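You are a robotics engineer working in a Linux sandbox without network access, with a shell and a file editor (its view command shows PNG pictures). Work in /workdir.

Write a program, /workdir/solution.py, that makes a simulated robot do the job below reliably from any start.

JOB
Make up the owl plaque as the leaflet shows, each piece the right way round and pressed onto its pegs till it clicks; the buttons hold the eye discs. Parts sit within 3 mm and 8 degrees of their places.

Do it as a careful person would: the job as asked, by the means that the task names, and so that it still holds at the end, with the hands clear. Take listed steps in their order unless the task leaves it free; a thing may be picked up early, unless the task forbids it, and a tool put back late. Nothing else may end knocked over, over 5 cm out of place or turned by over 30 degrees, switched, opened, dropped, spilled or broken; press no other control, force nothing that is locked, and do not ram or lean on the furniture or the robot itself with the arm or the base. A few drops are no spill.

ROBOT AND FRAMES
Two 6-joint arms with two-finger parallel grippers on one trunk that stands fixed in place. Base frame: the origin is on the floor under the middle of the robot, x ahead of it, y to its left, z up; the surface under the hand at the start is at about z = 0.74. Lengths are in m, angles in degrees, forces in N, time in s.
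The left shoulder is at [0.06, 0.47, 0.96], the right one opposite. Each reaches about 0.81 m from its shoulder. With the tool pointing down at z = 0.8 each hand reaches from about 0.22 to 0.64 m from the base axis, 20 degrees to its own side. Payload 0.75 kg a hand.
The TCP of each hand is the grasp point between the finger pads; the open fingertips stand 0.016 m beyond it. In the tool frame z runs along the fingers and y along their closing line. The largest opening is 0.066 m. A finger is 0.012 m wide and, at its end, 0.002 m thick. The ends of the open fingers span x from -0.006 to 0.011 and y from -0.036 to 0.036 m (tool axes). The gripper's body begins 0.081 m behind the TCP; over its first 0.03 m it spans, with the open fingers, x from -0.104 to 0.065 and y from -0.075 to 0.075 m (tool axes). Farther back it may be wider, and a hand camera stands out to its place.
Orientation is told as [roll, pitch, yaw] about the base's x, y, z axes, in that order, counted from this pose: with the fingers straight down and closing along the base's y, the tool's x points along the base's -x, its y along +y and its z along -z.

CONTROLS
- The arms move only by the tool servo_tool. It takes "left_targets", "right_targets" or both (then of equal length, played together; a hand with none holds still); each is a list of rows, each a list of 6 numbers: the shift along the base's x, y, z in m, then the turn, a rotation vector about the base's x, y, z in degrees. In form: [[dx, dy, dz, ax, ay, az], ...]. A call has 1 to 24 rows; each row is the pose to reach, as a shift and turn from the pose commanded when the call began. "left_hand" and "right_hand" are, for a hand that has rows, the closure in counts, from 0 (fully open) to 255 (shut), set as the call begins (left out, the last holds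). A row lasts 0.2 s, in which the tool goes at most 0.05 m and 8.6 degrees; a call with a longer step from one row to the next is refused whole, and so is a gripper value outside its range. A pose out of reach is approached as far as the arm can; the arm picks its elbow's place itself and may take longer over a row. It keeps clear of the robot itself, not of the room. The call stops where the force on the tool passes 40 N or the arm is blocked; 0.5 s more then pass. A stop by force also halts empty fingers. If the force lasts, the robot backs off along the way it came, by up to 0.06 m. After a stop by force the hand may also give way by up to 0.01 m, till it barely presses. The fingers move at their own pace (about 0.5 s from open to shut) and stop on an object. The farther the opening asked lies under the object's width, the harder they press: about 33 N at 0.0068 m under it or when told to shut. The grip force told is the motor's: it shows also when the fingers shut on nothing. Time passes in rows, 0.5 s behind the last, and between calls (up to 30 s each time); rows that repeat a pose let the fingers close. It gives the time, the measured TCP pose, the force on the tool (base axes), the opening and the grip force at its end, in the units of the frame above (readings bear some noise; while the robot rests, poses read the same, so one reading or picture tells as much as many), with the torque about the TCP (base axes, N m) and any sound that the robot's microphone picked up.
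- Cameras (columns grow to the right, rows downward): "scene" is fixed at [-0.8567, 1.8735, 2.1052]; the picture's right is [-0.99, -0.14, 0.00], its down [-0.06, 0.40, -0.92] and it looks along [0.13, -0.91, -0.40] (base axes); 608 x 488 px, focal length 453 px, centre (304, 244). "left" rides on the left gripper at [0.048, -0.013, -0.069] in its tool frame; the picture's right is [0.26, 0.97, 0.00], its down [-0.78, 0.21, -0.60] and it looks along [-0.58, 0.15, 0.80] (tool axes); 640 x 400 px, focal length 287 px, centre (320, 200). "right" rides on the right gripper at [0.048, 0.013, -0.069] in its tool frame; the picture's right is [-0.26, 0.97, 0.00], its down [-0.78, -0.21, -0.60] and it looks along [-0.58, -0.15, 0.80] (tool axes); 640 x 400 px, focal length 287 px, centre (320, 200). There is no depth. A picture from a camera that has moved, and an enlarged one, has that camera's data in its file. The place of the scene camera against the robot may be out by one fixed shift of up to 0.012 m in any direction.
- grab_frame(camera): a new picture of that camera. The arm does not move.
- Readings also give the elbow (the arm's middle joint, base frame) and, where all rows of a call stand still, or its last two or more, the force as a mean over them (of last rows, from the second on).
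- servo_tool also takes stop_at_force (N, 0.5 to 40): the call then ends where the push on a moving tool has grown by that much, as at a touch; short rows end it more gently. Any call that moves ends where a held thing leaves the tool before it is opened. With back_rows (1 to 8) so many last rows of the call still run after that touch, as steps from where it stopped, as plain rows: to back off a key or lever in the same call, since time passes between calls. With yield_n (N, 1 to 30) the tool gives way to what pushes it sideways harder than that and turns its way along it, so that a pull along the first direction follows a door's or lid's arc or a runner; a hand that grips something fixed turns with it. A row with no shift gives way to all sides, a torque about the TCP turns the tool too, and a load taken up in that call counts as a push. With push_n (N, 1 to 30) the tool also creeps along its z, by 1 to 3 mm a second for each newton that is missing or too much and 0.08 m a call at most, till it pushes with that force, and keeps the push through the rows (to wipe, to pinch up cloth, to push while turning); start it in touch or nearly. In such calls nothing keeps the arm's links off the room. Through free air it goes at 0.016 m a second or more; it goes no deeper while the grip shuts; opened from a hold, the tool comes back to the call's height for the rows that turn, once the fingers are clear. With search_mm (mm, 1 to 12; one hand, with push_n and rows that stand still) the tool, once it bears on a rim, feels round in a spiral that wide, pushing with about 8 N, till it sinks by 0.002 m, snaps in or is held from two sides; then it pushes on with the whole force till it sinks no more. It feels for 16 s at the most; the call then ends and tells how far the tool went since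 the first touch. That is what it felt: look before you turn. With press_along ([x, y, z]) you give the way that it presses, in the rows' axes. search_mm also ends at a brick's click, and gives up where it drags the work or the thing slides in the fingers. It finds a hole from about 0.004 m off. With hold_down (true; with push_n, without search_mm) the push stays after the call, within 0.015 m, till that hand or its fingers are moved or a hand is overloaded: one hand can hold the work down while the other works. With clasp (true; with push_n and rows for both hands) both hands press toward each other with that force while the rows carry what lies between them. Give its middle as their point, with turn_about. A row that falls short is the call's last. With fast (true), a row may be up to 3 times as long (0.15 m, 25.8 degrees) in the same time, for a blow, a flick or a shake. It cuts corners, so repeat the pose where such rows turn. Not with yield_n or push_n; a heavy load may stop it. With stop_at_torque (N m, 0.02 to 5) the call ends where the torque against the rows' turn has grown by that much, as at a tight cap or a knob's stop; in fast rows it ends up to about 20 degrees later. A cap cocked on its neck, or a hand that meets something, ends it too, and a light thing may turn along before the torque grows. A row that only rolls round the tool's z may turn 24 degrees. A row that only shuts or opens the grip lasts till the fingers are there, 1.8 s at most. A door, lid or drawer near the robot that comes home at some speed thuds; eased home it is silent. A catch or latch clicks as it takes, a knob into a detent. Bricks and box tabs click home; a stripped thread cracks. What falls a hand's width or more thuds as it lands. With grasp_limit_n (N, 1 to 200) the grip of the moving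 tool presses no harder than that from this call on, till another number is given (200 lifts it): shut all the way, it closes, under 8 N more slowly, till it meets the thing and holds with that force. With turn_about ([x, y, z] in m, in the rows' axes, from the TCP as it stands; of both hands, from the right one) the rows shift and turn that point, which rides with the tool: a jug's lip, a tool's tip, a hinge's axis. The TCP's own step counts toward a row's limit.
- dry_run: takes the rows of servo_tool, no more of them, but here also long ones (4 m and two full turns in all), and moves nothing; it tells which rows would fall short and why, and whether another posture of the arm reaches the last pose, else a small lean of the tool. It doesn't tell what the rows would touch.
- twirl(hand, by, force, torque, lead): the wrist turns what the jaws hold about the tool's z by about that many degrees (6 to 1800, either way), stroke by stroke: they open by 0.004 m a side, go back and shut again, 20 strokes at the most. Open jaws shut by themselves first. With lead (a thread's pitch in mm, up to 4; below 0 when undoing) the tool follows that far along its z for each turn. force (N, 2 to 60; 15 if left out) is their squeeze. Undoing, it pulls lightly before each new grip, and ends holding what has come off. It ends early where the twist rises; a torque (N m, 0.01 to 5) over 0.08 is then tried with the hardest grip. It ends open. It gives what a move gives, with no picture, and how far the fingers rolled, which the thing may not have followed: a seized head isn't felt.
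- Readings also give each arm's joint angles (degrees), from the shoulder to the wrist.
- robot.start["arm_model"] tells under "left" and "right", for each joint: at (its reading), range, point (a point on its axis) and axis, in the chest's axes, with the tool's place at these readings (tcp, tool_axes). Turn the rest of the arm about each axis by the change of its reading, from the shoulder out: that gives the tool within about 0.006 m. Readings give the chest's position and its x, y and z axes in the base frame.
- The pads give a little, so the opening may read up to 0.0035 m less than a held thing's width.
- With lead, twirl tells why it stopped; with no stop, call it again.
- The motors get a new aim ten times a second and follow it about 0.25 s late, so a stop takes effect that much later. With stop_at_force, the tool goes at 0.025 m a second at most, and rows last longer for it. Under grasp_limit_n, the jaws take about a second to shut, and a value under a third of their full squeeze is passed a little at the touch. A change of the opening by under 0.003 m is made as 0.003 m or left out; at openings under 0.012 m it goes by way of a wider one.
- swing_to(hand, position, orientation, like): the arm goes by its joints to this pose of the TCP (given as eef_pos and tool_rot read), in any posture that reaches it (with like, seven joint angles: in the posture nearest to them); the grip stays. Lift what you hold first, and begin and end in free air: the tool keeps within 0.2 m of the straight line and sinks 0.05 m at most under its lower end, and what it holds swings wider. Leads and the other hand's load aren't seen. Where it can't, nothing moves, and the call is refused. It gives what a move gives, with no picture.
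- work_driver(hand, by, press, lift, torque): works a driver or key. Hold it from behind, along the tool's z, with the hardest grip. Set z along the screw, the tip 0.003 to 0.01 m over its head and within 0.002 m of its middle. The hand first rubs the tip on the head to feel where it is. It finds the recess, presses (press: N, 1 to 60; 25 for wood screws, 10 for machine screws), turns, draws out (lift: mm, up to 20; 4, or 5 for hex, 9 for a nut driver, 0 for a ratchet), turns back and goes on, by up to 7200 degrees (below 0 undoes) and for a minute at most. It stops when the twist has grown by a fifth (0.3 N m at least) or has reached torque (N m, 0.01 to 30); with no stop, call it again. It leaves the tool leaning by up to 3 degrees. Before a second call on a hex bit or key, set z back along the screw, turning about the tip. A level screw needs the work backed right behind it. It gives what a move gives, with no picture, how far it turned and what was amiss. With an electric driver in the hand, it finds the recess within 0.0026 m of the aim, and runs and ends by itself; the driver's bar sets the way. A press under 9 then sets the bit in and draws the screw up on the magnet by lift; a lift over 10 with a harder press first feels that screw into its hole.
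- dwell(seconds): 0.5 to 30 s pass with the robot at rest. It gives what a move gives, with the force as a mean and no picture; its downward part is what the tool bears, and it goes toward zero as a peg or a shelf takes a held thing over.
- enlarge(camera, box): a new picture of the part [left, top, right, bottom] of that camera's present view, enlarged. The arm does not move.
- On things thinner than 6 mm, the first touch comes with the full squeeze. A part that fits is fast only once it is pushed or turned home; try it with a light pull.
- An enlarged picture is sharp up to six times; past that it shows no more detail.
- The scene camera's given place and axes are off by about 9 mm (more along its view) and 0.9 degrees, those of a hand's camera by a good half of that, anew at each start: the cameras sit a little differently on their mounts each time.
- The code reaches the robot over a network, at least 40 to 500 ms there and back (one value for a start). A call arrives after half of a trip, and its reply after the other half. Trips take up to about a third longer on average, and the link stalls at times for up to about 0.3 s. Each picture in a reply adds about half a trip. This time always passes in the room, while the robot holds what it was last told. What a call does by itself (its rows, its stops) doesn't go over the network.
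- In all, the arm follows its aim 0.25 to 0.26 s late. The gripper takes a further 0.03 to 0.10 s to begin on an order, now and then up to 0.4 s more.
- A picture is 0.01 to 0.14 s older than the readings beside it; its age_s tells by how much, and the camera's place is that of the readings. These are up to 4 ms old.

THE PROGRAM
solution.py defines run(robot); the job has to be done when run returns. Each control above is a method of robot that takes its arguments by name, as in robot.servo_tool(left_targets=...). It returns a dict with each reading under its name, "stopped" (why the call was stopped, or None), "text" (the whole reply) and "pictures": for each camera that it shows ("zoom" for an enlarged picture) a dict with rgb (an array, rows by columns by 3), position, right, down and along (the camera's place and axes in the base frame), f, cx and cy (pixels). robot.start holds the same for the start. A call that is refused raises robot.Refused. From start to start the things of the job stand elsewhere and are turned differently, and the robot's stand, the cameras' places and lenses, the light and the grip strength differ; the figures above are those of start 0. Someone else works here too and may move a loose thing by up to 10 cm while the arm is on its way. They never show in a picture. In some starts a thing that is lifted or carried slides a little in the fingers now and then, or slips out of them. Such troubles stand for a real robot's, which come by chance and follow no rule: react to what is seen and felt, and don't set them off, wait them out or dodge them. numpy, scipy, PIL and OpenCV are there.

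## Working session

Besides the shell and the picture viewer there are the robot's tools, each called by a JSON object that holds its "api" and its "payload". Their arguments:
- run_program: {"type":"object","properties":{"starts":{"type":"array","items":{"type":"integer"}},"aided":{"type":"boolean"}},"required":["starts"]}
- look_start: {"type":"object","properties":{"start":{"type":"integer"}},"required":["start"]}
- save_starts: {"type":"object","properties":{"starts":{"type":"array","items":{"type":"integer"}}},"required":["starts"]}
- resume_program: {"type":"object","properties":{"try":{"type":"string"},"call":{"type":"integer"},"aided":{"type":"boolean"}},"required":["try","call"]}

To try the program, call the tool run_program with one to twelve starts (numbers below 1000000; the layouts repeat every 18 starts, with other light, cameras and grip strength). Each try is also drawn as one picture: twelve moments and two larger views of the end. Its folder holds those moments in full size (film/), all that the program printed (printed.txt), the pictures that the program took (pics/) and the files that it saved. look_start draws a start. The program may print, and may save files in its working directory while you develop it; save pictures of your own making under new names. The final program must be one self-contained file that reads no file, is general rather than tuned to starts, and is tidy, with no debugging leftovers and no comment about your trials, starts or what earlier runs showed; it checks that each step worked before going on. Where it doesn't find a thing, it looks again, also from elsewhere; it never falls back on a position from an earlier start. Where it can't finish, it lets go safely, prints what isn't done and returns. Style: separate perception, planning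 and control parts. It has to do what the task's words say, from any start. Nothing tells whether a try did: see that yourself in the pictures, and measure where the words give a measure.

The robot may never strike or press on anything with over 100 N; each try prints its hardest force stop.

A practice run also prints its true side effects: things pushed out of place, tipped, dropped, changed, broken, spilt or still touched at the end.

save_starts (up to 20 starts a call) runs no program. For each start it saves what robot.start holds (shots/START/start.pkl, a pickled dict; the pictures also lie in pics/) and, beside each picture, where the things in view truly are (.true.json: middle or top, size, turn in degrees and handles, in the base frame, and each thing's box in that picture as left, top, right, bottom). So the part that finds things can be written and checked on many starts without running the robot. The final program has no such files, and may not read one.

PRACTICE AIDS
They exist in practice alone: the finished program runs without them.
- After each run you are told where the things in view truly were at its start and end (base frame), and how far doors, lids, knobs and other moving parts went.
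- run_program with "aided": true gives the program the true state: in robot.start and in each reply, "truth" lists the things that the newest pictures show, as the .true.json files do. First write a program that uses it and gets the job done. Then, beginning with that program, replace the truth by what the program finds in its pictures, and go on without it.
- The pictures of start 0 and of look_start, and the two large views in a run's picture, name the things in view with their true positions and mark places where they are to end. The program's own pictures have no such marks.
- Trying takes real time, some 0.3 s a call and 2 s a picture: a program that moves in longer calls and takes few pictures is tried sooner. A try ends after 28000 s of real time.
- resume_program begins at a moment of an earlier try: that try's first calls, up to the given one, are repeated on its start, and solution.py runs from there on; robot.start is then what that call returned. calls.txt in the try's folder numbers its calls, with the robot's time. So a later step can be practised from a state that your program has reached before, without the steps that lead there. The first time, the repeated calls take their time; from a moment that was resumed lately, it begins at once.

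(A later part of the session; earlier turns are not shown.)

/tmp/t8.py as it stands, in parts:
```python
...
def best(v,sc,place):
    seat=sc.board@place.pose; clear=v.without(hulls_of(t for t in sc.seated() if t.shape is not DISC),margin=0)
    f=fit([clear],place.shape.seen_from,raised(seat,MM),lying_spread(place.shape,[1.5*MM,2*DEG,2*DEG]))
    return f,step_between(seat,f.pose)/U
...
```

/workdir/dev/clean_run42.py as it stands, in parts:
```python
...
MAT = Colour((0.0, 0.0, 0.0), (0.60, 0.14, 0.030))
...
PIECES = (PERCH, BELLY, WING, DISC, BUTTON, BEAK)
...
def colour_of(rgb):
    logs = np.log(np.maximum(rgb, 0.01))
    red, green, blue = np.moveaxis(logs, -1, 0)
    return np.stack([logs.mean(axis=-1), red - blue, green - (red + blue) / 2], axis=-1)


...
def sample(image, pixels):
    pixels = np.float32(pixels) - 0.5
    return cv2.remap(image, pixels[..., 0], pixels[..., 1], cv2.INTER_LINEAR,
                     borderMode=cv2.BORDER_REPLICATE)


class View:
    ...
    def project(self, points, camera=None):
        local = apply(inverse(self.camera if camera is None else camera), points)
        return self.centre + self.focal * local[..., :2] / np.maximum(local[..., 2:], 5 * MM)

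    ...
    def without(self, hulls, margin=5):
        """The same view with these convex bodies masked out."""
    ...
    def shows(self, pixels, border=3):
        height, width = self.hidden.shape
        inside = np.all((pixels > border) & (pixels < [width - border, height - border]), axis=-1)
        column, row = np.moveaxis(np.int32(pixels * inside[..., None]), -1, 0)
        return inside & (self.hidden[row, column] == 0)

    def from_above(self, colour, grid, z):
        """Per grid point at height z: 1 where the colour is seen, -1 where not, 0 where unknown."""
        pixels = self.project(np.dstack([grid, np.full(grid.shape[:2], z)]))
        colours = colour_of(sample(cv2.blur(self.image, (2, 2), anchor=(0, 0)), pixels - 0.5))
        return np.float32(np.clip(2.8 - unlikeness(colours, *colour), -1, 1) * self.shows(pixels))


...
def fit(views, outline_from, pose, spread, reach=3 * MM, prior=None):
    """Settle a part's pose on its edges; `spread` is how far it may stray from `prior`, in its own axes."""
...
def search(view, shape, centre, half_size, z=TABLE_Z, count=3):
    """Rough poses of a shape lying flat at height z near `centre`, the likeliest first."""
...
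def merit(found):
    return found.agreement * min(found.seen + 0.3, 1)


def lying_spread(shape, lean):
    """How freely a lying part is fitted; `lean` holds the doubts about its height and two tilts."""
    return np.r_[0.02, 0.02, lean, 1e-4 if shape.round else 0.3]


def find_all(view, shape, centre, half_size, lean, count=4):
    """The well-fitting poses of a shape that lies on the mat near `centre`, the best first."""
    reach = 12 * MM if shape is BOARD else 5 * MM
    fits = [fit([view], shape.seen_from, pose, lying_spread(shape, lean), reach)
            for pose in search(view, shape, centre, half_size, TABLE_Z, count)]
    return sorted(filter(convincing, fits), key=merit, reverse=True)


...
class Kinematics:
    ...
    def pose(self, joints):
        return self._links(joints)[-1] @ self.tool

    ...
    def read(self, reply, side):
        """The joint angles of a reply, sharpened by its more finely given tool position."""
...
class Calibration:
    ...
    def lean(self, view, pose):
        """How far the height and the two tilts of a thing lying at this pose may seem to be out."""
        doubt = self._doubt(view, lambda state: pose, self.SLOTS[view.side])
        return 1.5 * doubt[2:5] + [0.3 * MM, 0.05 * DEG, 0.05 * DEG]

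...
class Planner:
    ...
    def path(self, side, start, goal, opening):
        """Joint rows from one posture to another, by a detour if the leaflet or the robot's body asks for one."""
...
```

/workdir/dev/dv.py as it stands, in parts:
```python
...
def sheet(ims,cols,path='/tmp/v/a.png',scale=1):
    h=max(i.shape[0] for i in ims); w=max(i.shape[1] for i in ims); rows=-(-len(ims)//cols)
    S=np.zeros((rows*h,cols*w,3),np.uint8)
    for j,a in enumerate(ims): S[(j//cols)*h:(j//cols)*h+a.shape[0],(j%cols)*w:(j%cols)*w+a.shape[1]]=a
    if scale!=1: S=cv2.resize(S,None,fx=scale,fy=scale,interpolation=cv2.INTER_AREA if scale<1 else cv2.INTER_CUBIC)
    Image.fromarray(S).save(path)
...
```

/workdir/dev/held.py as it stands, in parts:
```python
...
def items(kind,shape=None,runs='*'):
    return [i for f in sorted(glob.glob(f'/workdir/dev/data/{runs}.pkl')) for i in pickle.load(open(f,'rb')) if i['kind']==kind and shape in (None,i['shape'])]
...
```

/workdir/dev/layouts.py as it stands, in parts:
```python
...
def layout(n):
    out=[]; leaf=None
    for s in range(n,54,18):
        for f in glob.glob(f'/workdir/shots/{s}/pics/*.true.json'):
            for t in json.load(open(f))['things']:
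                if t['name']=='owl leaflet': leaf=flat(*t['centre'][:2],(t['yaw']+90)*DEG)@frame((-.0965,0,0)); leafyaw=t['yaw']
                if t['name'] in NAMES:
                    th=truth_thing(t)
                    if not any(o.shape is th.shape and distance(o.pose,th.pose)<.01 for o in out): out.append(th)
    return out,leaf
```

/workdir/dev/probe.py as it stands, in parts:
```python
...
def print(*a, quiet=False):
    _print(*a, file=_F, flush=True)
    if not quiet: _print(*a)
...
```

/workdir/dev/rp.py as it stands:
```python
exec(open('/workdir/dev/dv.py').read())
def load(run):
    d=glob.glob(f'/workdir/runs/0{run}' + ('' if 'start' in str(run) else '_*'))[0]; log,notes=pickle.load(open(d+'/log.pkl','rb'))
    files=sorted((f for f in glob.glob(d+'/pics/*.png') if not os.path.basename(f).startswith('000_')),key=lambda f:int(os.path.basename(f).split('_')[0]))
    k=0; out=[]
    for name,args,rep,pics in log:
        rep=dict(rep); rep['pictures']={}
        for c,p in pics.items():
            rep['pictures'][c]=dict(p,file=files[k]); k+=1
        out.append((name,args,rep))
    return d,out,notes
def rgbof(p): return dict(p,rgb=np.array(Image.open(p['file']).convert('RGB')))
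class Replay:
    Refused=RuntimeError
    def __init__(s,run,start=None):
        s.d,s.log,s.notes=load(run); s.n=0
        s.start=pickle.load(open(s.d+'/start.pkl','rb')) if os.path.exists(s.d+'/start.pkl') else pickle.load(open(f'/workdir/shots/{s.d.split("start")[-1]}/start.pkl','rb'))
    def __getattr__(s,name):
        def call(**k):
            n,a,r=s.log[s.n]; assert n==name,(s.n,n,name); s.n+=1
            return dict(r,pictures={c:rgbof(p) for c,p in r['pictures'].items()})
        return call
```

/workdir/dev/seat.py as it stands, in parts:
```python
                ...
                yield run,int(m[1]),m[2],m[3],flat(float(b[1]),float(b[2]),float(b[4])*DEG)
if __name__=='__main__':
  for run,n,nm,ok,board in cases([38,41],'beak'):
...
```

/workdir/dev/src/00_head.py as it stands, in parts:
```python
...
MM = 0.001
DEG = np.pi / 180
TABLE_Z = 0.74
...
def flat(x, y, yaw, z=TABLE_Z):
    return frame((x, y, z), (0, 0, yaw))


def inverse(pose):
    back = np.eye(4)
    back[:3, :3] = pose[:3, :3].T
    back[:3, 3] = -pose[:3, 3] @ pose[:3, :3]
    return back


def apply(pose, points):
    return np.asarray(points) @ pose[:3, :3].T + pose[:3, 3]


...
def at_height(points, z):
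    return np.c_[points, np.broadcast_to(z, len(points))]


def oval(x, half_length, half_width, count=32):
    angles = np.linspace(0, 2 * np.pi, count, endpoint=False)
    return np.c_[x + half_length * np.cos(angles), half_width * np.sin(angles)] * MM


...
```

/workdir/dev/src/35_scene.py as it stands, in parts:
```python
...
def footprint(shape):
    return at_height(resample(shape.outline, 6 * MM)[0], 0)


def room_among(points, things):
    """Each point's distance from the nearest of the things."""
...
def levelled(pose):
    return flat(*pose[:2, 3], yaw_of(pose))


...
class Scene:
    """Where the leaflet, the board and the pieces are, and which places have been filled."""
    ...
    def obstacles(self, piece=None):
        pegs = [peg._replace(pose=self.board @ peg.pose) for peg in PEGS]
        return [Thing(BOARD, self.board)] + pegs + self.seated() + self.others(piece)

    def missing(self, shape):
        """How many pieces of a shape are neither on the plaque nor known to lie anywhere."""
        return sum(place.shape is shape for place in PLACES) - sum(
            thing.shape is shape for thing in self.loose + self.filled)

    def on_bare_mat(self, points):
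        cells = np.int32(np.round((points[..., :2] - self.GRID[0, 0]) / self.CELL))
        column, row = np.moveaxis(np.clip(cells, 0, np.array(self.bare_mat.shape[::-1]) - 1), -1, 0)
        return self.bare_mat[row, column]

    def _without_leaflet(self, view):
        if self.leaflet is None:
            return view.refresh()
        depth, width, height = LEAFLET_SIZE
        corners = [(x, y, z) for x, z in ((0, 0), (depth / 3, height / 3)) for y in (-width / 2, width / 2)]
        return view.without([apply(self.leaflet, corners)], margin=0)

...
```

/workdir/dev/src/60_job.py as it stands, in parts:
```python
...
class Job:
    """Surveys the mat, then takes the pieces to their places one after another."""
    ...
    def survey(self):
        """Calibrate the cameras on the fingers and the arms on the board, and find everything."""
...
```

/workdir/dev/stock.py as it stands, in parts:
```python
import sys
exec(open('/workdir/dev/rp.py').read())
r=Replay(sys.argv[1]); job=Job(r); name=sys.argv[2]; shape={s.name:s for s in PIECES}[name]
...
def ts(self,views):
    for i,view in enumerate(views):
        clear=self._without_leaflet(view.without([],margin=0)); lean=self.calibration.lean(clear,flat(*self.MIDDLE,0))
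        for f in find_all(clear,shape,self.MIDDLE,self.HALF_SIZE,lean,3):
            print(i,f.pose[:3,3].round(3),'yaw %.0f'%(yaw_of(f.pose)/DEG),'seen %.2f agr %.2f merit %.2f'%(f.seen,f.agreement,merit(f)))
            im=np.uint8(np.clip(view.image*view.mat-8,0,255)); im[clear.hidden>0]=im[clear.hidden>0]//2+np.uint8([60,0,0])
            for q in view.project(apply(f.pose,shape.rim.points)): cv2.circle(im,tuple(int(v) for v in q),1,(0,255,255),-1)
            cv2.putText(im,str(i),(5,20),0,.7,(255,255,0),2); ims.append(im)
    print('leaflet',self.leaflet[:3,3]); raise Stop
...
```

View /tmp/v/a.png

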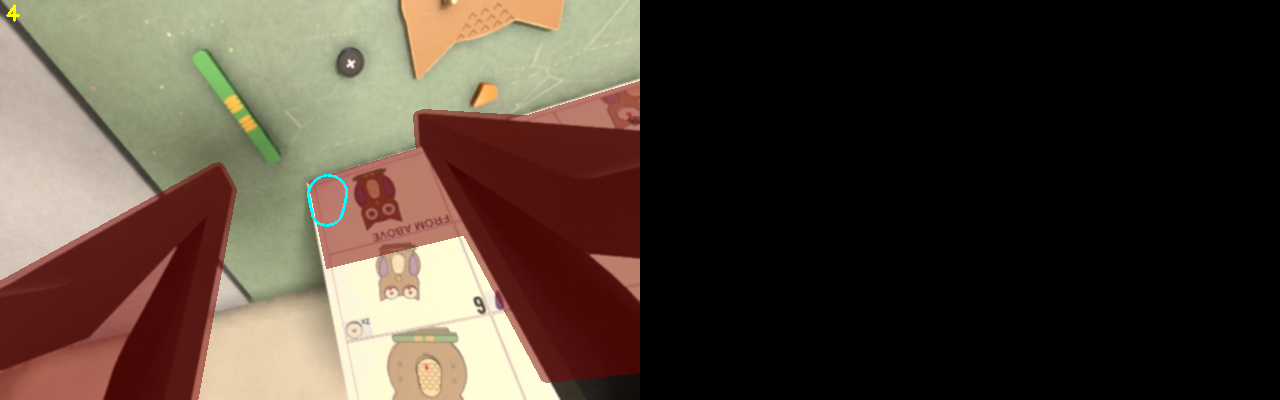

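```bash
cd /workdir && cat > dev/stock2.py <<'E'
import sys
exec(open('/workdir/dev/rp.py').read())
r=Replay(sys.argv[1]); job=Job(r); name=sys.argv[2]; shape={s.name:s for s in PIECES}[name]; P=flat(*map(float,sys.argv[3:5]),(float(sys.argv[5])+90)*DEG)
class Stop(BaseException): pass
ims=[]
def ts(self,views):
    for i,view in enumerate(views):
        clear=self._without_leaflet(view.without([],margin=0)); lean=self.calibration.lean(clear,flat(*self.MIDDLE,0))
        px=view.project(apply(P,shape.rim.points)); print(i,view.side,'in view %.2f'%clear.shows(px).mean(),[p[:2,3].round(3) for p in search(clear,shape,self.MIDDLE,self.HALF_SIZE,TABLE_Z,3)])
        im=np.uint8(np.clip(view.image*view.mat-8,0,255))
        for q in px[::3]: cv2.circle(im,tuple(int(v) for v in q),1,(0,255,255),-1)
        cv2.putText(im,str(i),(5,20),0,.7,(255,255,0),2); ims.append(im)
        if clear.shows(px).mean()>.3:
            c=colour_of(sample(view.image,view.project(apply(P,shape.rim.points*[.6,.6,1]))[None]))[0]; print('   colour',np.median(c,0),'mat',view.mat)
            f=fit([clear],shape.seen_from,P,lying_spread(shape,lean),5*MM); print('   fit seen %.2f agr %.2f'%(f.seen,f.agreement))
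    raise Stop
Scene.take_stock=ts
try: job.survey()
except Stop: sheet(ims[:6],2)
E
python dev/stock2.py 43_start100 belly 0.263 0.058 32
```

```text
0 left in view 0.17 [array([0.64, 0.48]), array([0.34, 0.48]), array([0.26, 0.29])]
1 left in view 0.00 [array([0.51, 0.55]), array([0.51, 0.55]), array([0.53, 0.56])]
2 left in view 0.71 [array([0.47, 0.08]), array([0.45, 0.07]), array([0.44, 0.08])]
   colour [ 0.46 -0.03 -0.1 ] mat [166.52 170.51 138.32]
   fit seen 0.75 agr 0.66
3 right in view 0.00 [array([ 0.29, -0.45]), array([ 0.29, -0.42]), array([ 0.28, -0.43])]
4 right in view 0.00 [array([ 0.74, -0.35]), array([ 0.62, -0.33]), array([ 0.62, -0.33])]
5 right in view 0.34 [array([ 0.29, -0.42]), array([ 0.28, -0.43]), array([ 0.29, -0.45])]
   colour [ 0.38 -0.   -0.1 ] mat [181.69 189.6  156.16]
   fit seen 0.37 agr 0.90
```

View /tmp/v/a.png

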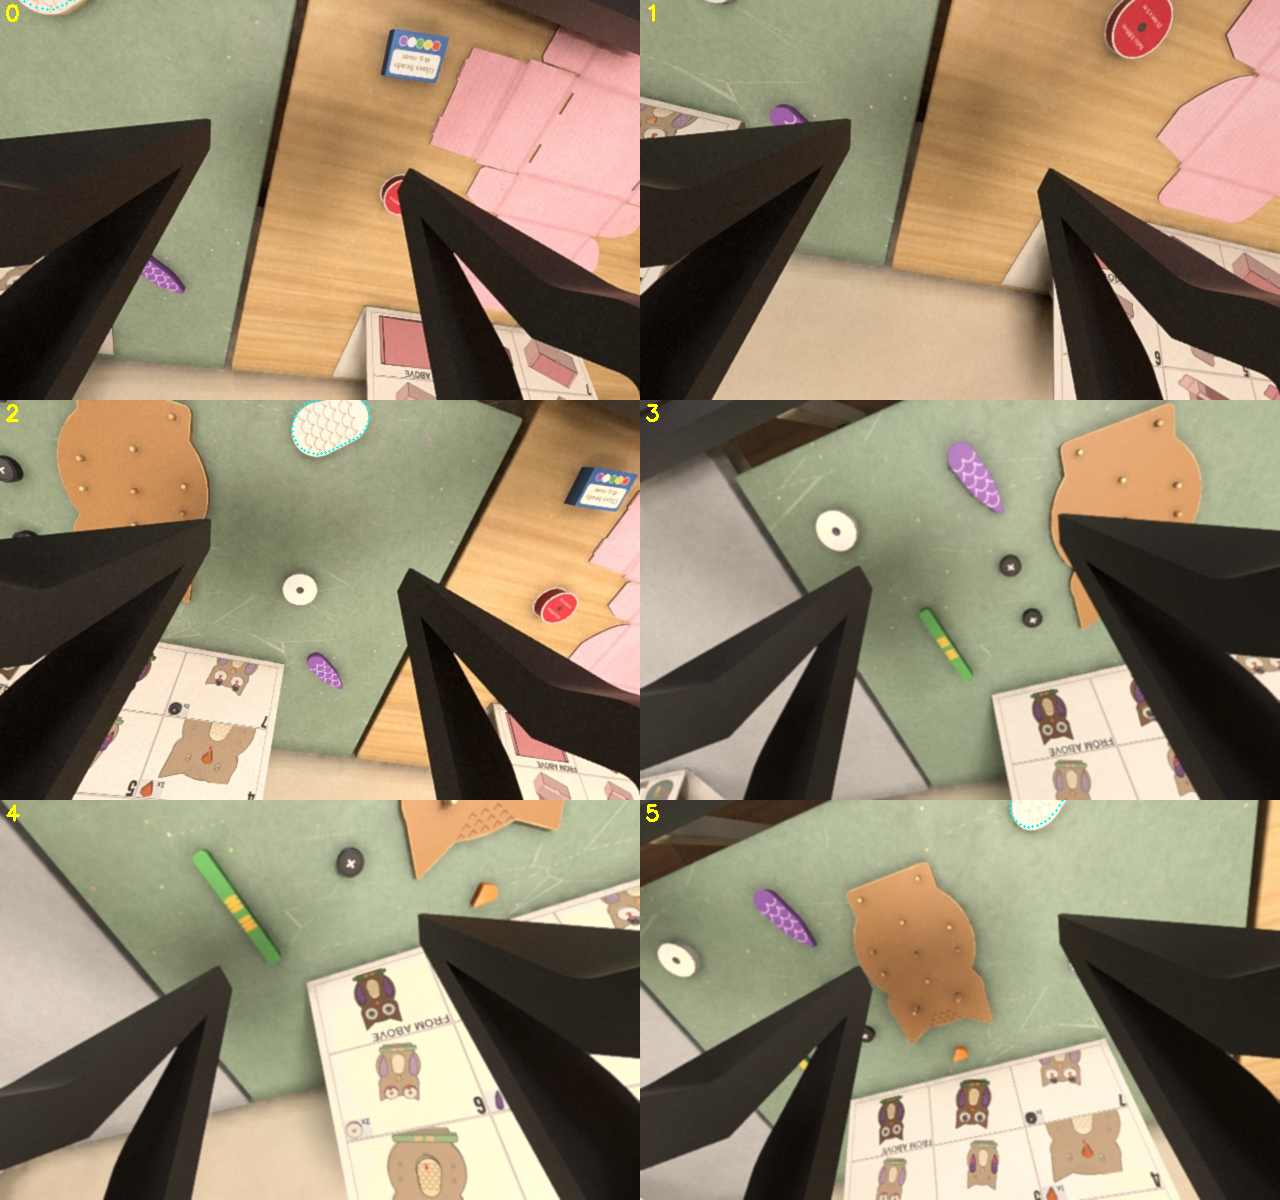

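```bash
cd /workdir && ls shots | tr '\n' ' '; ls shots/0 shots/0/pics; python - <<'E'
import json,glob
f=glob.glob('/workdir/shots/0/pics/*left.true.json')[0]; j=json.load(open(f)); print(type(j), (j if isinstance(j,list) else j.get('things',j))[0] if isinstance(j,list) else list(j.items())[0])
E
ls -d runs/*/ | sed 's/_start.*//' | sort | uniq -c | tr '\n' ' '; ls runs/*/log.pkl | sed 's/_start.*//' | sort | uniq -c | tr '\n' ' '; cat dev/src/30_model.py | sed -n 60,184p
```

```text
0 1 10 11 12 13 14 15 16 17 18 19 2 20 21 22 23 24 25 26 27 28 29 3 30 31 32 33 34 35 36 37 38 39 4 40 41 42 43 44 45 46 47 48 49 5 50 51 52 53 6 7 8 9 shots/0:
pics
start.pkl

shots/0/pics:
000_left.json
000_left.png
000_left.true.json
000_right.json
000_right.png
000_right.true.json
000_scene.json
000_scene.png
000_scene.true.json
<class 'dict'> ('time_s', 0.0)
      1 runs/002       1 runs/003       1 runs/004       1 runs/005       1 runs/006       1 runs/007       1 runs/010       1 runs/011       1 runs/012       1 runs/013       1 runs/014       1 runs/015       1 runs/016       1 runs/017       1 runs/018       1 runs/019       1 runs/020       1 runs/021       4 runs/022       1 runs/023       1 runs/024       1 runs/025       1 runs/026       1 runs/027       4 runs/028      12 runs/029       7 runs/030       1 runs/031       2 runs/032       2 runs/033       8 runs/034       1 runs/035       8 runs/036       2 runs/037      10 runs/038       1 runs/039       2 runs/040      10 runs/041      10 runs/042      10 runs/043       1 runs/003       1 runs/004       1 runs/005       1 runs/006       1 runs/007       1 runs/010       1 runs/011       1 runs/012       1 runs/013       1 runs/014       1 runs/015       1 runs/016       1 runs/017       1 runs/018       1 runs/019       1 runs/020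       1 runs/021       4 runs/022       1 runs/023       1 runs/024       1 runs/025       1 runs/026       1 runs/027       4 runs/028      12 runs/029       7 runs/030       1 runs/031       2 runs/032       2 runs/033       8 runs/034       1 runs/035       8 runs/036       2 runs/037      10 runs/038       1 runs/039       2 runs/040      10 runs/041      10 runs/043             reached = np.linalg.norm(error, axis=-1, keepdims=True) < 1e-5
            if reached.all():
                break
            slopes = self.jacobian(joints) * scale[:, None]
            across = np.swapaxes(slopes, -1, -2)
            step = np.linalg.solve(across @ slopes + 1e-6 * np.eye(6), across @ error[..., None])[..., 0]
            joints = joints + step * 0.4 / np.maximum(np.abs(step).max(axis=-1, keepdims=True), 0.4)
        return np.where(reached, joints, np.nan)

    def read(self, reply, side):
        """The joint angles of a reply, sharpened by its more finely given tool position."""
        joints = np.array(reply[side + "_joint angles"])[self.JOINTS] * DEG
        weights = np.array([14, 14, 14, 1, 1, 1])
        slopes = np.vstack([self.jacobian(joints) * weights[:, None], np.eye(6)])
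        error = np.r_[gap_to(self.pose(joints), tool_pose(reply, side)) * weights, np.zeros(6)]
        return joints + np.linalg.lstsq(slopes, error, rcond=None)[0]


class Calibration:
    """A Kalman filter over both arms' errors and the poses of the board and of the piece to be picked.

    An arm has an offset at each joint, a small further error that holds only near the posture of its
    last picture, and a shift and turn of its camera on the mount.
    """
    SLOTS = {"left": np.arange(18), "right": np.arange(18, 36),
             "board": np.arange(36, 39), "piece": np.arange(39, 42)}
    OFFSETS, LOCAL, MOUNT = slice(0, 6), slice(6, 12), slice(12, 18)
    ARM_DOUBT = np.r_[np.array([1.5, 2, 2, 3, 3, 3]) * DEG, np.full(6, 0.08 * DEG),
                      np.array([3.5, 3.5, 7]) * MM, np.full(3, 0.5 * DEG)]
    THING_DOUBT = np.array([0.05, 0.05, 0.3])

    def __init__(self, arms):
        self.arms = arms
        self.state = np.zeros(42)
        self.covariance = np.diag(np.r_[np.tile(self.ARM_DOUBT, 2), np.tile(self.THING_DOUBT, 2)] ** 2)
        self.last_posture = {side: arm.home for side, arm in arms.items()}
        self.origins = {"board": flat(0, 0, 0), "piece": flat(0, 0, 0)}

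    def _nearness(self, side, joints):
        return np.exp(-np.linalg.norm(joints - self.last_posture[side], axis=-1, keepdims=True) / (25 * DEG))

    def joint_errors(self, side, joints, state=None):
        errors = (self.state if state is None else state)[self.SLOTS[side]]
        return errors[self.OFFSETS] + self._nearness(side, joints) * errors[self.LOCAL]

    def tool(self, side, joints, state=None):
        return self.arms[side].pose(joints + self.joint_errors(side, joints, state))

    def mount(self, side, state=None):
        return nudge(self.arms[side].mount, (self.state if state is None else state)[self.SLOTS[side]][self.MOUNT])

    def camera(self, side, joints, state=None):
        return self.tool(side, joints, state) @ self.mount(side, state)

    def thing(self, name, state=None):
        return self.origins[name] @ flat(*(self.state if state is None else state)[self.SLOTS[name]], 0)

    def arrive(self, side, joints):
        """Note the posture of a new picture: the local errors fade with the way gone since the last."""
        local, nearness = self.SLOTS[side][self.LOCAL], self._nearness(side, joints)
        self.state[local] *= nearness
        self.covariance[local] *= nearness
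        self.covariance[:, local] *= nearness
        self.covariance[local, local] += (1 - nearness ** 2) * self.ARM_DOUBT[self.LOCAL] ** 2
        self.last_posture[side] = joints

    def restart(self, name, pose):
        """Forget what was known of a thing; from now on it is sought in the plane of this pose."""
        slot = self.SLOTS[name]
        self.origins[name], self.state[slot] = pose, 0
        self.covariance[slot] = self.covariance[:, slot] = 0
        self.covariance[slot, slot] = self.THING_DOUBT ** 2

    def loosen(self, name):
        """The thing has been touched and may have shifted a little."""
        slot = self.SLOTS[name]
        self.covariance[slot, slot] += np.array([2 * MM, 2 * MM, 1.5 * DEG]) ** 2

    def _doubt(self, view, pose_from, indices):
        """By how much a thing may seem displaced in a picture, in its own axes."""
        pose = pose_from(self.state)
        slopes = self._slopes(lambda state: step_between(
            pose, view.camera @ inverse(self.camera(view.side, view.joints, state)) @ pose_from(state)),
            self.state, indices)[1]
        return np.sqrt(np.diag(slopes @ self.covariance @ slopes.T))

    def lean(self, view, pose):
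        """How far the height and the two tilts of a thing lying at this pose may seem to be out."""
        doubt = self._doubt(view, lambda state: pose, self.SLOTS[view.side])
        return 1.5 * doubt[2:5] + [0.3 * MM, 0.05 * DEG, 0.05 * DEG]

    def see_thing(self, view, name, found, is_round=False):
        """Take in the edges of the board or the piece; one that has been moved is started afresh."""
        indices = np.r_[self.SLOTS[view.side], self.SLOTS[name][:2 if is_round else 3]]
        doubt = self._doubt(view, lambda state: self.thing(name, state), indices)[[0, 1, 5]]
        jump = step_between(self.thing(name), found.pose)[[0, 1, 5]]
        if np.any(np.abs(jump) > np.minimum(3 * doubt + [MM, MM, DEG], [0.05, 0.05, 0.2])):
            self.restart(name, self.thing(name) @ flat(*jump, 0))
        self._update(lambda state: misses(view, found.edges, self.thing(name, state),
                                          self.camera(view.side, view.joints, state)), found.edges.weights, indices)

    def see_fingers(self, view, found):
        self._update(lambda state: misses(view, found.edges, view.tool, view.tool @ self.mount(view.side, state)),
                     found.edges.weights, self.SLOTS[view.side][self.MOUNT])

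    @staticmethod
    def _slopes(function, state, indices):
        value = function(state)
        slopes = np.zeros((len(value), len(state)))
        for index in indices:
            slopes[:, index] = (function(state + 1e-6 * np.eye(len(state))[index]) - value) / 1e-6
        return value, slopes

    def _update(self, errors, weights, indices):
        known, state = np.linalg.inv(self.covariance), self.state
        for _ in range(3):
            value, slopes = self._slopes(errors, state, indices)
            total = known + slopes.T @ (weights[:, None] * slopes)
            state = state - np.linalg.solve(total, slopes.T @ (weights * value) + known @ (state - self.state))
        covariance = np.linalg.inv(total)
        # A large correction rests on a rough linearisation, so a little of it stays in doubt.
        self.covariance = (covariance + covariance.T) / 2 + np.diag((0.03 * (state - self.state)) ** 2)
        self.state = state
```

```bash
cd /workdir && python - <<'E'
import json,glob
j=json.load(open('/workdir/shots/0/pics/000_left.true.json')); print({k:(v if not isinstance(v,list) else v[:1]) for k,v in j.items()})
E
cat > dev/surv.py <<'E'
# replays logged surveys; saves views (with calibration) for offline stock-taking
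import sys
exec(open('/workdir/dev/rp.py').read())
class Stop(BaseException): pass
def truth(lay):
    T=[]
    for s in (lay,lay+18,lay+36):
        for f in glob.glob(f'/workdir/shots/{s}/pics/*.true.json'):
            j=json.load(open(f))
            for t in next(v for v in j.values() if isinstance(v,list)):
                n=t['name'].replace('owl ',''); c=np.array(t.get('centre',t.get('middle')))[:2]
                if not any(a==n and np.linalg.norm(c-b)<.01 for a,b in T): T.append((n,c))
    return T
def survey(run):
    r=Replay(run); job=Job(r); got=[]
    def ts(views): got.append(views); raise Stop
    job.scene.take_stock=ts
    try: job.survey()
    except Stop: del job.scene.take_stock; return job,got[0]
    except Exception as e: return None,None
def runs(*ns): return [os.path.basename(d)[1:] for n in ns for d in sorted(glob.glob(f'/workdir/runs/0{n}_*'))]
if __name__=='__main__':
  for run in runs(*sys.argv[1:]):
    job,views=survey(run)
    if job is None: print(run,'diverged'); continue
    sc=job.scene; T=truth(int(run.split('start')[1])%18); best={}; false=[]
    for view in views:
        clear=sc._without_leaflet(view.without([],margin=0)); lean=sc.calibration.lean(clear,flat(*sc.MIDDLE,0))
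        sc.bare_mat |= clear.from_above(MAT, sc.GRID, TABLE_Z) > 0
        for shape in PIECES:
            for f in find_all(clear,shape,sc.MIDDLE,sc.HALF_SIZE,lean,sc.missing(shape)+2):
                k=[i for i,(n,c) in enumerate(T) if n==shape.name and np.linalg.norm(c-f.pose[:2,3])<.025]
                if k: best[k[0]]=max(best.get(k[0],0),merit(f))
                else: false.append((shape,f))
    names={s.name for s in PIECES}
    print(run,'true:',' '.join('%s %.2f'%(n[:5] if ' ' not in n else n[4:],best.get(i,0)) for i,(n,c) in enumerate(T) if n in names and best.get(i,0)<.8),'| n',sum(n in names for n,c in T))
    for s,f in false:
        around=at_height(oval(0,s.radius/MM+15,s.radius/MM+15),0); loc=apply(inverse(sc.leaflet),f.pose[:3,3]) if sc.leaflet is not None else np.zeros(3)
        room=room_among(apply(levelled(f.pose),footprint(s)),sc.obstacles()).min()
        if room>2*MM: print('      false',s.name,f.pose[:2,3].round(3),'seen %.2f agr %.2f merit %.2f'%(f.seen,f.agreement,merit(f)),'bare %.2f'%sc.on_bare_mat(apply(f.pose,around)).mean(),'leaflet',loc[:2],flush=True)
E
(python dev/surv.py 43 38 > /tmp/s1.txt 2>&1 &  python dev/surv.py 41 36 34 > /tmp/s2.txt 2>&1; wait); cat /tmp/s1.txt /tmp/s2.txt
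```

```text
{'time_s': 0.0, 'things': [{'name': 'owl back board', 'centre': [0.296, 0.022, 0.753], 'size': [0.152, 0.223, 0.026], 'yaw': -99.0, 'tilt': 0, 'foot_top_z': [0.74, 0.766], 'box': [133, 0, 269, 95]}]}
43_start100 true: belly 0.00 | n 8
      false belly [ 0.62 -0.32] seen 0.37 agr 0.60 merit 0.41 bare 0.56 leaflet [ 0.03 -0.19]
      false beak [ 0.55 -0.13] seen 1.00 agr 0.84 merit 0.84 bare 1.00 leaflet [-0.04 -0.  ]
      false eye disc [0.28 0.04] seen 0.53 agr 0.63 merit 0.52 bare 0.56 leaflet [-0.32  0.17]
      false beak [ 0.55 -0.13] seen 1.00 agr 0.88 merit 0.88 bare 1.00 leaflet [-0.04 -0.  ]
      false beak [ 0.55 -0.13] seen 1.00 agr 0.61 merit 0.61 bare 1.00 leaflet [-0.05  0.  ]
43_start101 true:  | n 9
43_start102 true:  | n 9
43_start103 true: belly 0.00 button 0.00 | n 8
      false eye button [ 0.26 -0.28] seen 1.00 agr 0.83 merit 0.83 bare 1.00 leaflet [-0.28 -0.15]
      false eye button [ 0.26 -0.28] seen 1.00 agr 0.92 merit 0.92 bare 1.00 leaflet [-0.28 -0.15]
43_start104 true: belly 0.60 | n 9
      false belly [ 0.35 -0.24] seen 0.63 agr 0.63 merit 0.58 bare 1.00 leaflet [-0.24 -0.31]
43_start105 true: perch 0.79 | n 9
43_start96 true: disc 0.64 disc 0.70 belly 0.00 | n 9
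43_start97 true:  | n 9
      false belly [ 0.44 -0.26] seen 0.36 agr 0.81 merit 0.54 bare 0.75 leaflet [-0.12 -0.17]
43_start98 true:  | n 9
      false perch [ 0.31 -0.2 ] seen 0.40 agr 0.63 merit 0.44 bare 0.75 leaflet [-0.28 -0.17]
43_start99 true:  | n 9
      false belly [0.44 0.14] seen 0.48 agr 0.64 merit 0.50 bare 1.00 leaflet [-0.1   0.02]
      false belly [0.43 0.14] seen 0.47 agr 0.64 merit 0.49 bare 1.00 leaflet [-0.1   0.02]
      false wing [0.5  0.22] seen 0.44 agr 0.61 merit 0.45 bare 0.66 leaflet [-0.04  0.11]
38_start67 true: button 0.59 | n 8
      false eye button [ 0.26 -0.28] seen 1.00 agr 0.80 merit 0.80 bare 1.00 leaflet [-0.28 -0.15]
      false eye button [ 0.26 -0.28] seen 1.00 agr 0.83 merit 0.83 bare 1.00 leaflet [-0.28 -0.15]
38_start68 true:  | n 9
      false belly [0.6  0.25] seen 0.33 agr 0.91 merit 0.58 bare 0.59 leaflet [0.01 0.17]
38_start69 true:  | n 9
38_start70 true:  | n 9
38_start71 true:  | n 8
38_start72 true:  | n 8
38_start73 true: perch 0.70 belly 0.69 | n 9
38_start74 true:  | n 9
      false perch [ 0.39 -0.21] seen 0.32 agr 0.66 merit 0.40 bare 0.97 leaflet [-0.19 -0.17]
      false belly [ 0.6  -0.23] seen 0.32 agr 0.95 merit 0.59 bare 0.62 leaflet [ 0.03 -0.19]
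      false belly [ 0.6  -0.23] seen 0.30 agr 0.97 merit 0.58 bare 0.59 leaflet [ 0.03 -0.19]
38_start75 true:  | n 9
38_start76 true:  | n 9
      false belly [ 0.65 -0.11] seen 0.38 agr 0.63 merit 0.43 bare 0.56 leaflet [ 0.03 -0.19]
      false wing [ 0.43 -0.16] seen 0.63 agr 0.76 merit 0.71 bare 0.88 leaflet [-0.19 -0.25]
41_start107 true: perch 0.78 | n 8
41_start77 true:  | n 9
      false wing [0.41 0.34] seen 0.58 agr 0.67 merit 0.59 bare 0.91 leaflet [-0.13  0.25]
41_start78 true:  | n 9
      false belly [ 0.49 -0.32] seen 0.36 agr 0.85 merit 0.56 bare 1.00 leaflet [-0.14 -0.18]
      false belly [ 0.51 -0.34] seen 0.36 agr 0.82 merit 0.54 bare 1.00 leaflet [-0.12 -0.2 ]
41_start79 true:  | n 9
      false belly [0.58 0.2 ] seen 0.50 agr 0.75 merit 0.60 bare 1.00 leaflet [0.01 0.31]
      false belly [0.59 0.21] seen 0.52 agr 0.72 merit 0.59 bare 1.00 leaflet [0.02 0.31]
      false belly [0.57 0.21] seen 0.51 agr 0.69 merit 0.57 bare 1.00 leaflet [0.   0.31]
41_start80 true: disc 0.63 | n 9
      false eye disc [0.34 0.12] seen 0.59 agr 0.69 merit 0.61 bare 0.81 leaflet [-0.29  0.15]
      false perch [ 0.32 -0.22] seen 0.31 agr 0.77 merit 0.47 bare 0.97 leaflet [-0.26 -0.19]
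      false perch [ 0.32 -0.22] seen 0.31 agr 0.77 merit 0.47 bare 0.97 leaflet [-0.26 -0.19]
      false wing [0.46 0.22] seen 0.67 agr 0.69 merit 0.67 bare 0.94 leaflet [-0.19  0.27]
41_start81 true:  | n 9
41_start82 true:  | n 8
      false belly [ 0.62 -0.32] seen 0.35 agr 0.65 merit 0.42 bare 0.56 leaflet [ 0.03 -0.2 ]
      false beak [ 0.55 -0.13] seen 1.00 agr 0.96 merit 0.96 bare 1.00 leaflet [-0.04 -0.  ]
      false beak [ 0.55 -0.13] seen 1.00 agr 0.96 merit 0.96 bare 1.00 leaflet [-0.04 -0.  ]
      false beak [ 0.55 -0.13] seen 1.00 agr 0.64 merit 0.64 bare 1.00 leaflet [-0.05 -0.  ]
41_start83 true: disc 0.78 belly 0.53 | n 9
      false belly [ 0.33 -0.27] seen 0.40 agr 0.71 merit 0.49 bare 1.00 leaflet [-0.3  -0.19]
41_start84 true:  | n 9
41_start89 true: perch 0.78 | n 8
36_start54 true:  | n 8
36_start60 true:  | n 9
      false eye disc [0.49 0.16] seen 0.54 agr 0.69 merit 0.58 bare 0.81 leaflet [-0.16  0.3 ]
      false belly [ 0.51 -0.34] seen 0.39 agr 0.83 merit 0.57 bare 1.00 leaflet [-0.13 -0.2 ]
      false belly [ 0.49 -0.32] seen 0.44 agr 0.69 merit 0.51 bare 1.00 leaflet [-0.14 -0.18]
      false belly [ 0.66 -0.34] seen 0.30 agr 0.79 merit 0.48 bare 0.59 leaflet [ 0.02 -0.2 ]
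36_start61 true:  | n 9
      false belly [0.58 0.21] seen 0.58 agr 0.71 merit 0.63 bare 1.00 leaflet [0.  0.3]
      false belly [0.59 0.21] seen 0.63 agr 0.63 merit 0.59 bare 1.00 leaflet [0.02 0.31]
      false belly [0.57 0.21] seen 0.65 agr 0.61 merit 0.58 bare 1.00 leaflet [-0.    0.31]
36_start62 true: belly 0.79 | n 9
      false eye disc [0.34 0.11] seen 0.44 agr 0.69 merit 0.51 bare 0.81 leaflet [-0.29  0.15]
      false eye disc [0.35 0.55] seen 0.33 agr 0.65 merit 0.41 bare 0.59 leaflet [-0.34  0.59]
36_start63 true:  | n 9
      false belly [ 0.68 -0.08] seen 0.36 agr 0.78 merit 0.51 bare 0.44 leaflet [ 0.14 -0.19]
36_start64 true: belly 0.00 | n 8
      false beak [ 0.55 -0.13] seen 1.00 agr 0.94 merit 0.94 bare 1.00 leaflet [-0.04  0.  ]
      false beak [ 0.55 -0.13] seen 1.00 agr 0.92 merit 0.92 bare 1.00 leaflet [-0.04  0.  ]
      false beak [ 0.55 -0.13] seen 1.00 agr 0.68 merit 0.68 bare 1.00 leaflet [-0.04  0.01]
36_start65 true:  | n 9
36_start66 true:  | n 9
34_start3 true:  | n 9
      false eye disc [0.37 0.17] seen 0.34 agr 0.91 merit 0.58 bare 0.81 leaflet [-0.22  0.16]
      false belly [ 0.73 -0.18] seen 0.57 agr 0.62 merit 0.54 bare 0.41 leaflet [ 0.14 -0.19]
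34_start54 true:  | n 8
      false belly [ 0.68 -0.14] seen 0.30 agr 0.80 merit 0.48 bare 0.56 leaflet [ 0.14 -0.2 ]
34_start55 true: perch 0.76 belly 0.76 | n 9
      false wing [ 0.4  -0.23] seen 0.44 agr 0.73 merit 0.54 bare 0.97 leaflet [-0.14 -0.28]
34_start56 true:  | n 9
      false belly [ 0.72 -0.23] seen 0.43 agr 0.61 merit 0.44 bare 0.38 leaflet [ 0.15 -0.19]
      false eye disc [0.44 0.16] seen 0.32 agr 0.79 merit 0.49 bare 0.94 leaflet [-0.14  0.2 ]
34_start57 true: beak 0.73 | n 9
34_start58 true:  | n 9
      false belly [ 0.76 -0.12] seen 0.47 agr 0.69 merit 0.53 bare 0.41 leaflet [ 0.14 -0.19]
      false belly [ 0.58 -0.08] seen 0.48 agr 0.61 merit 0.47 bare 0.69 leaflet [-0.04 -0.16]
34_start59 true:  | n 9
      false wing [ 0.49 -0.19] seen 0.62 agr 0.65 merit 0.60 bare 0.97 leaflet [-0.03 -0.28]
34_start7 true:  | n 9
```

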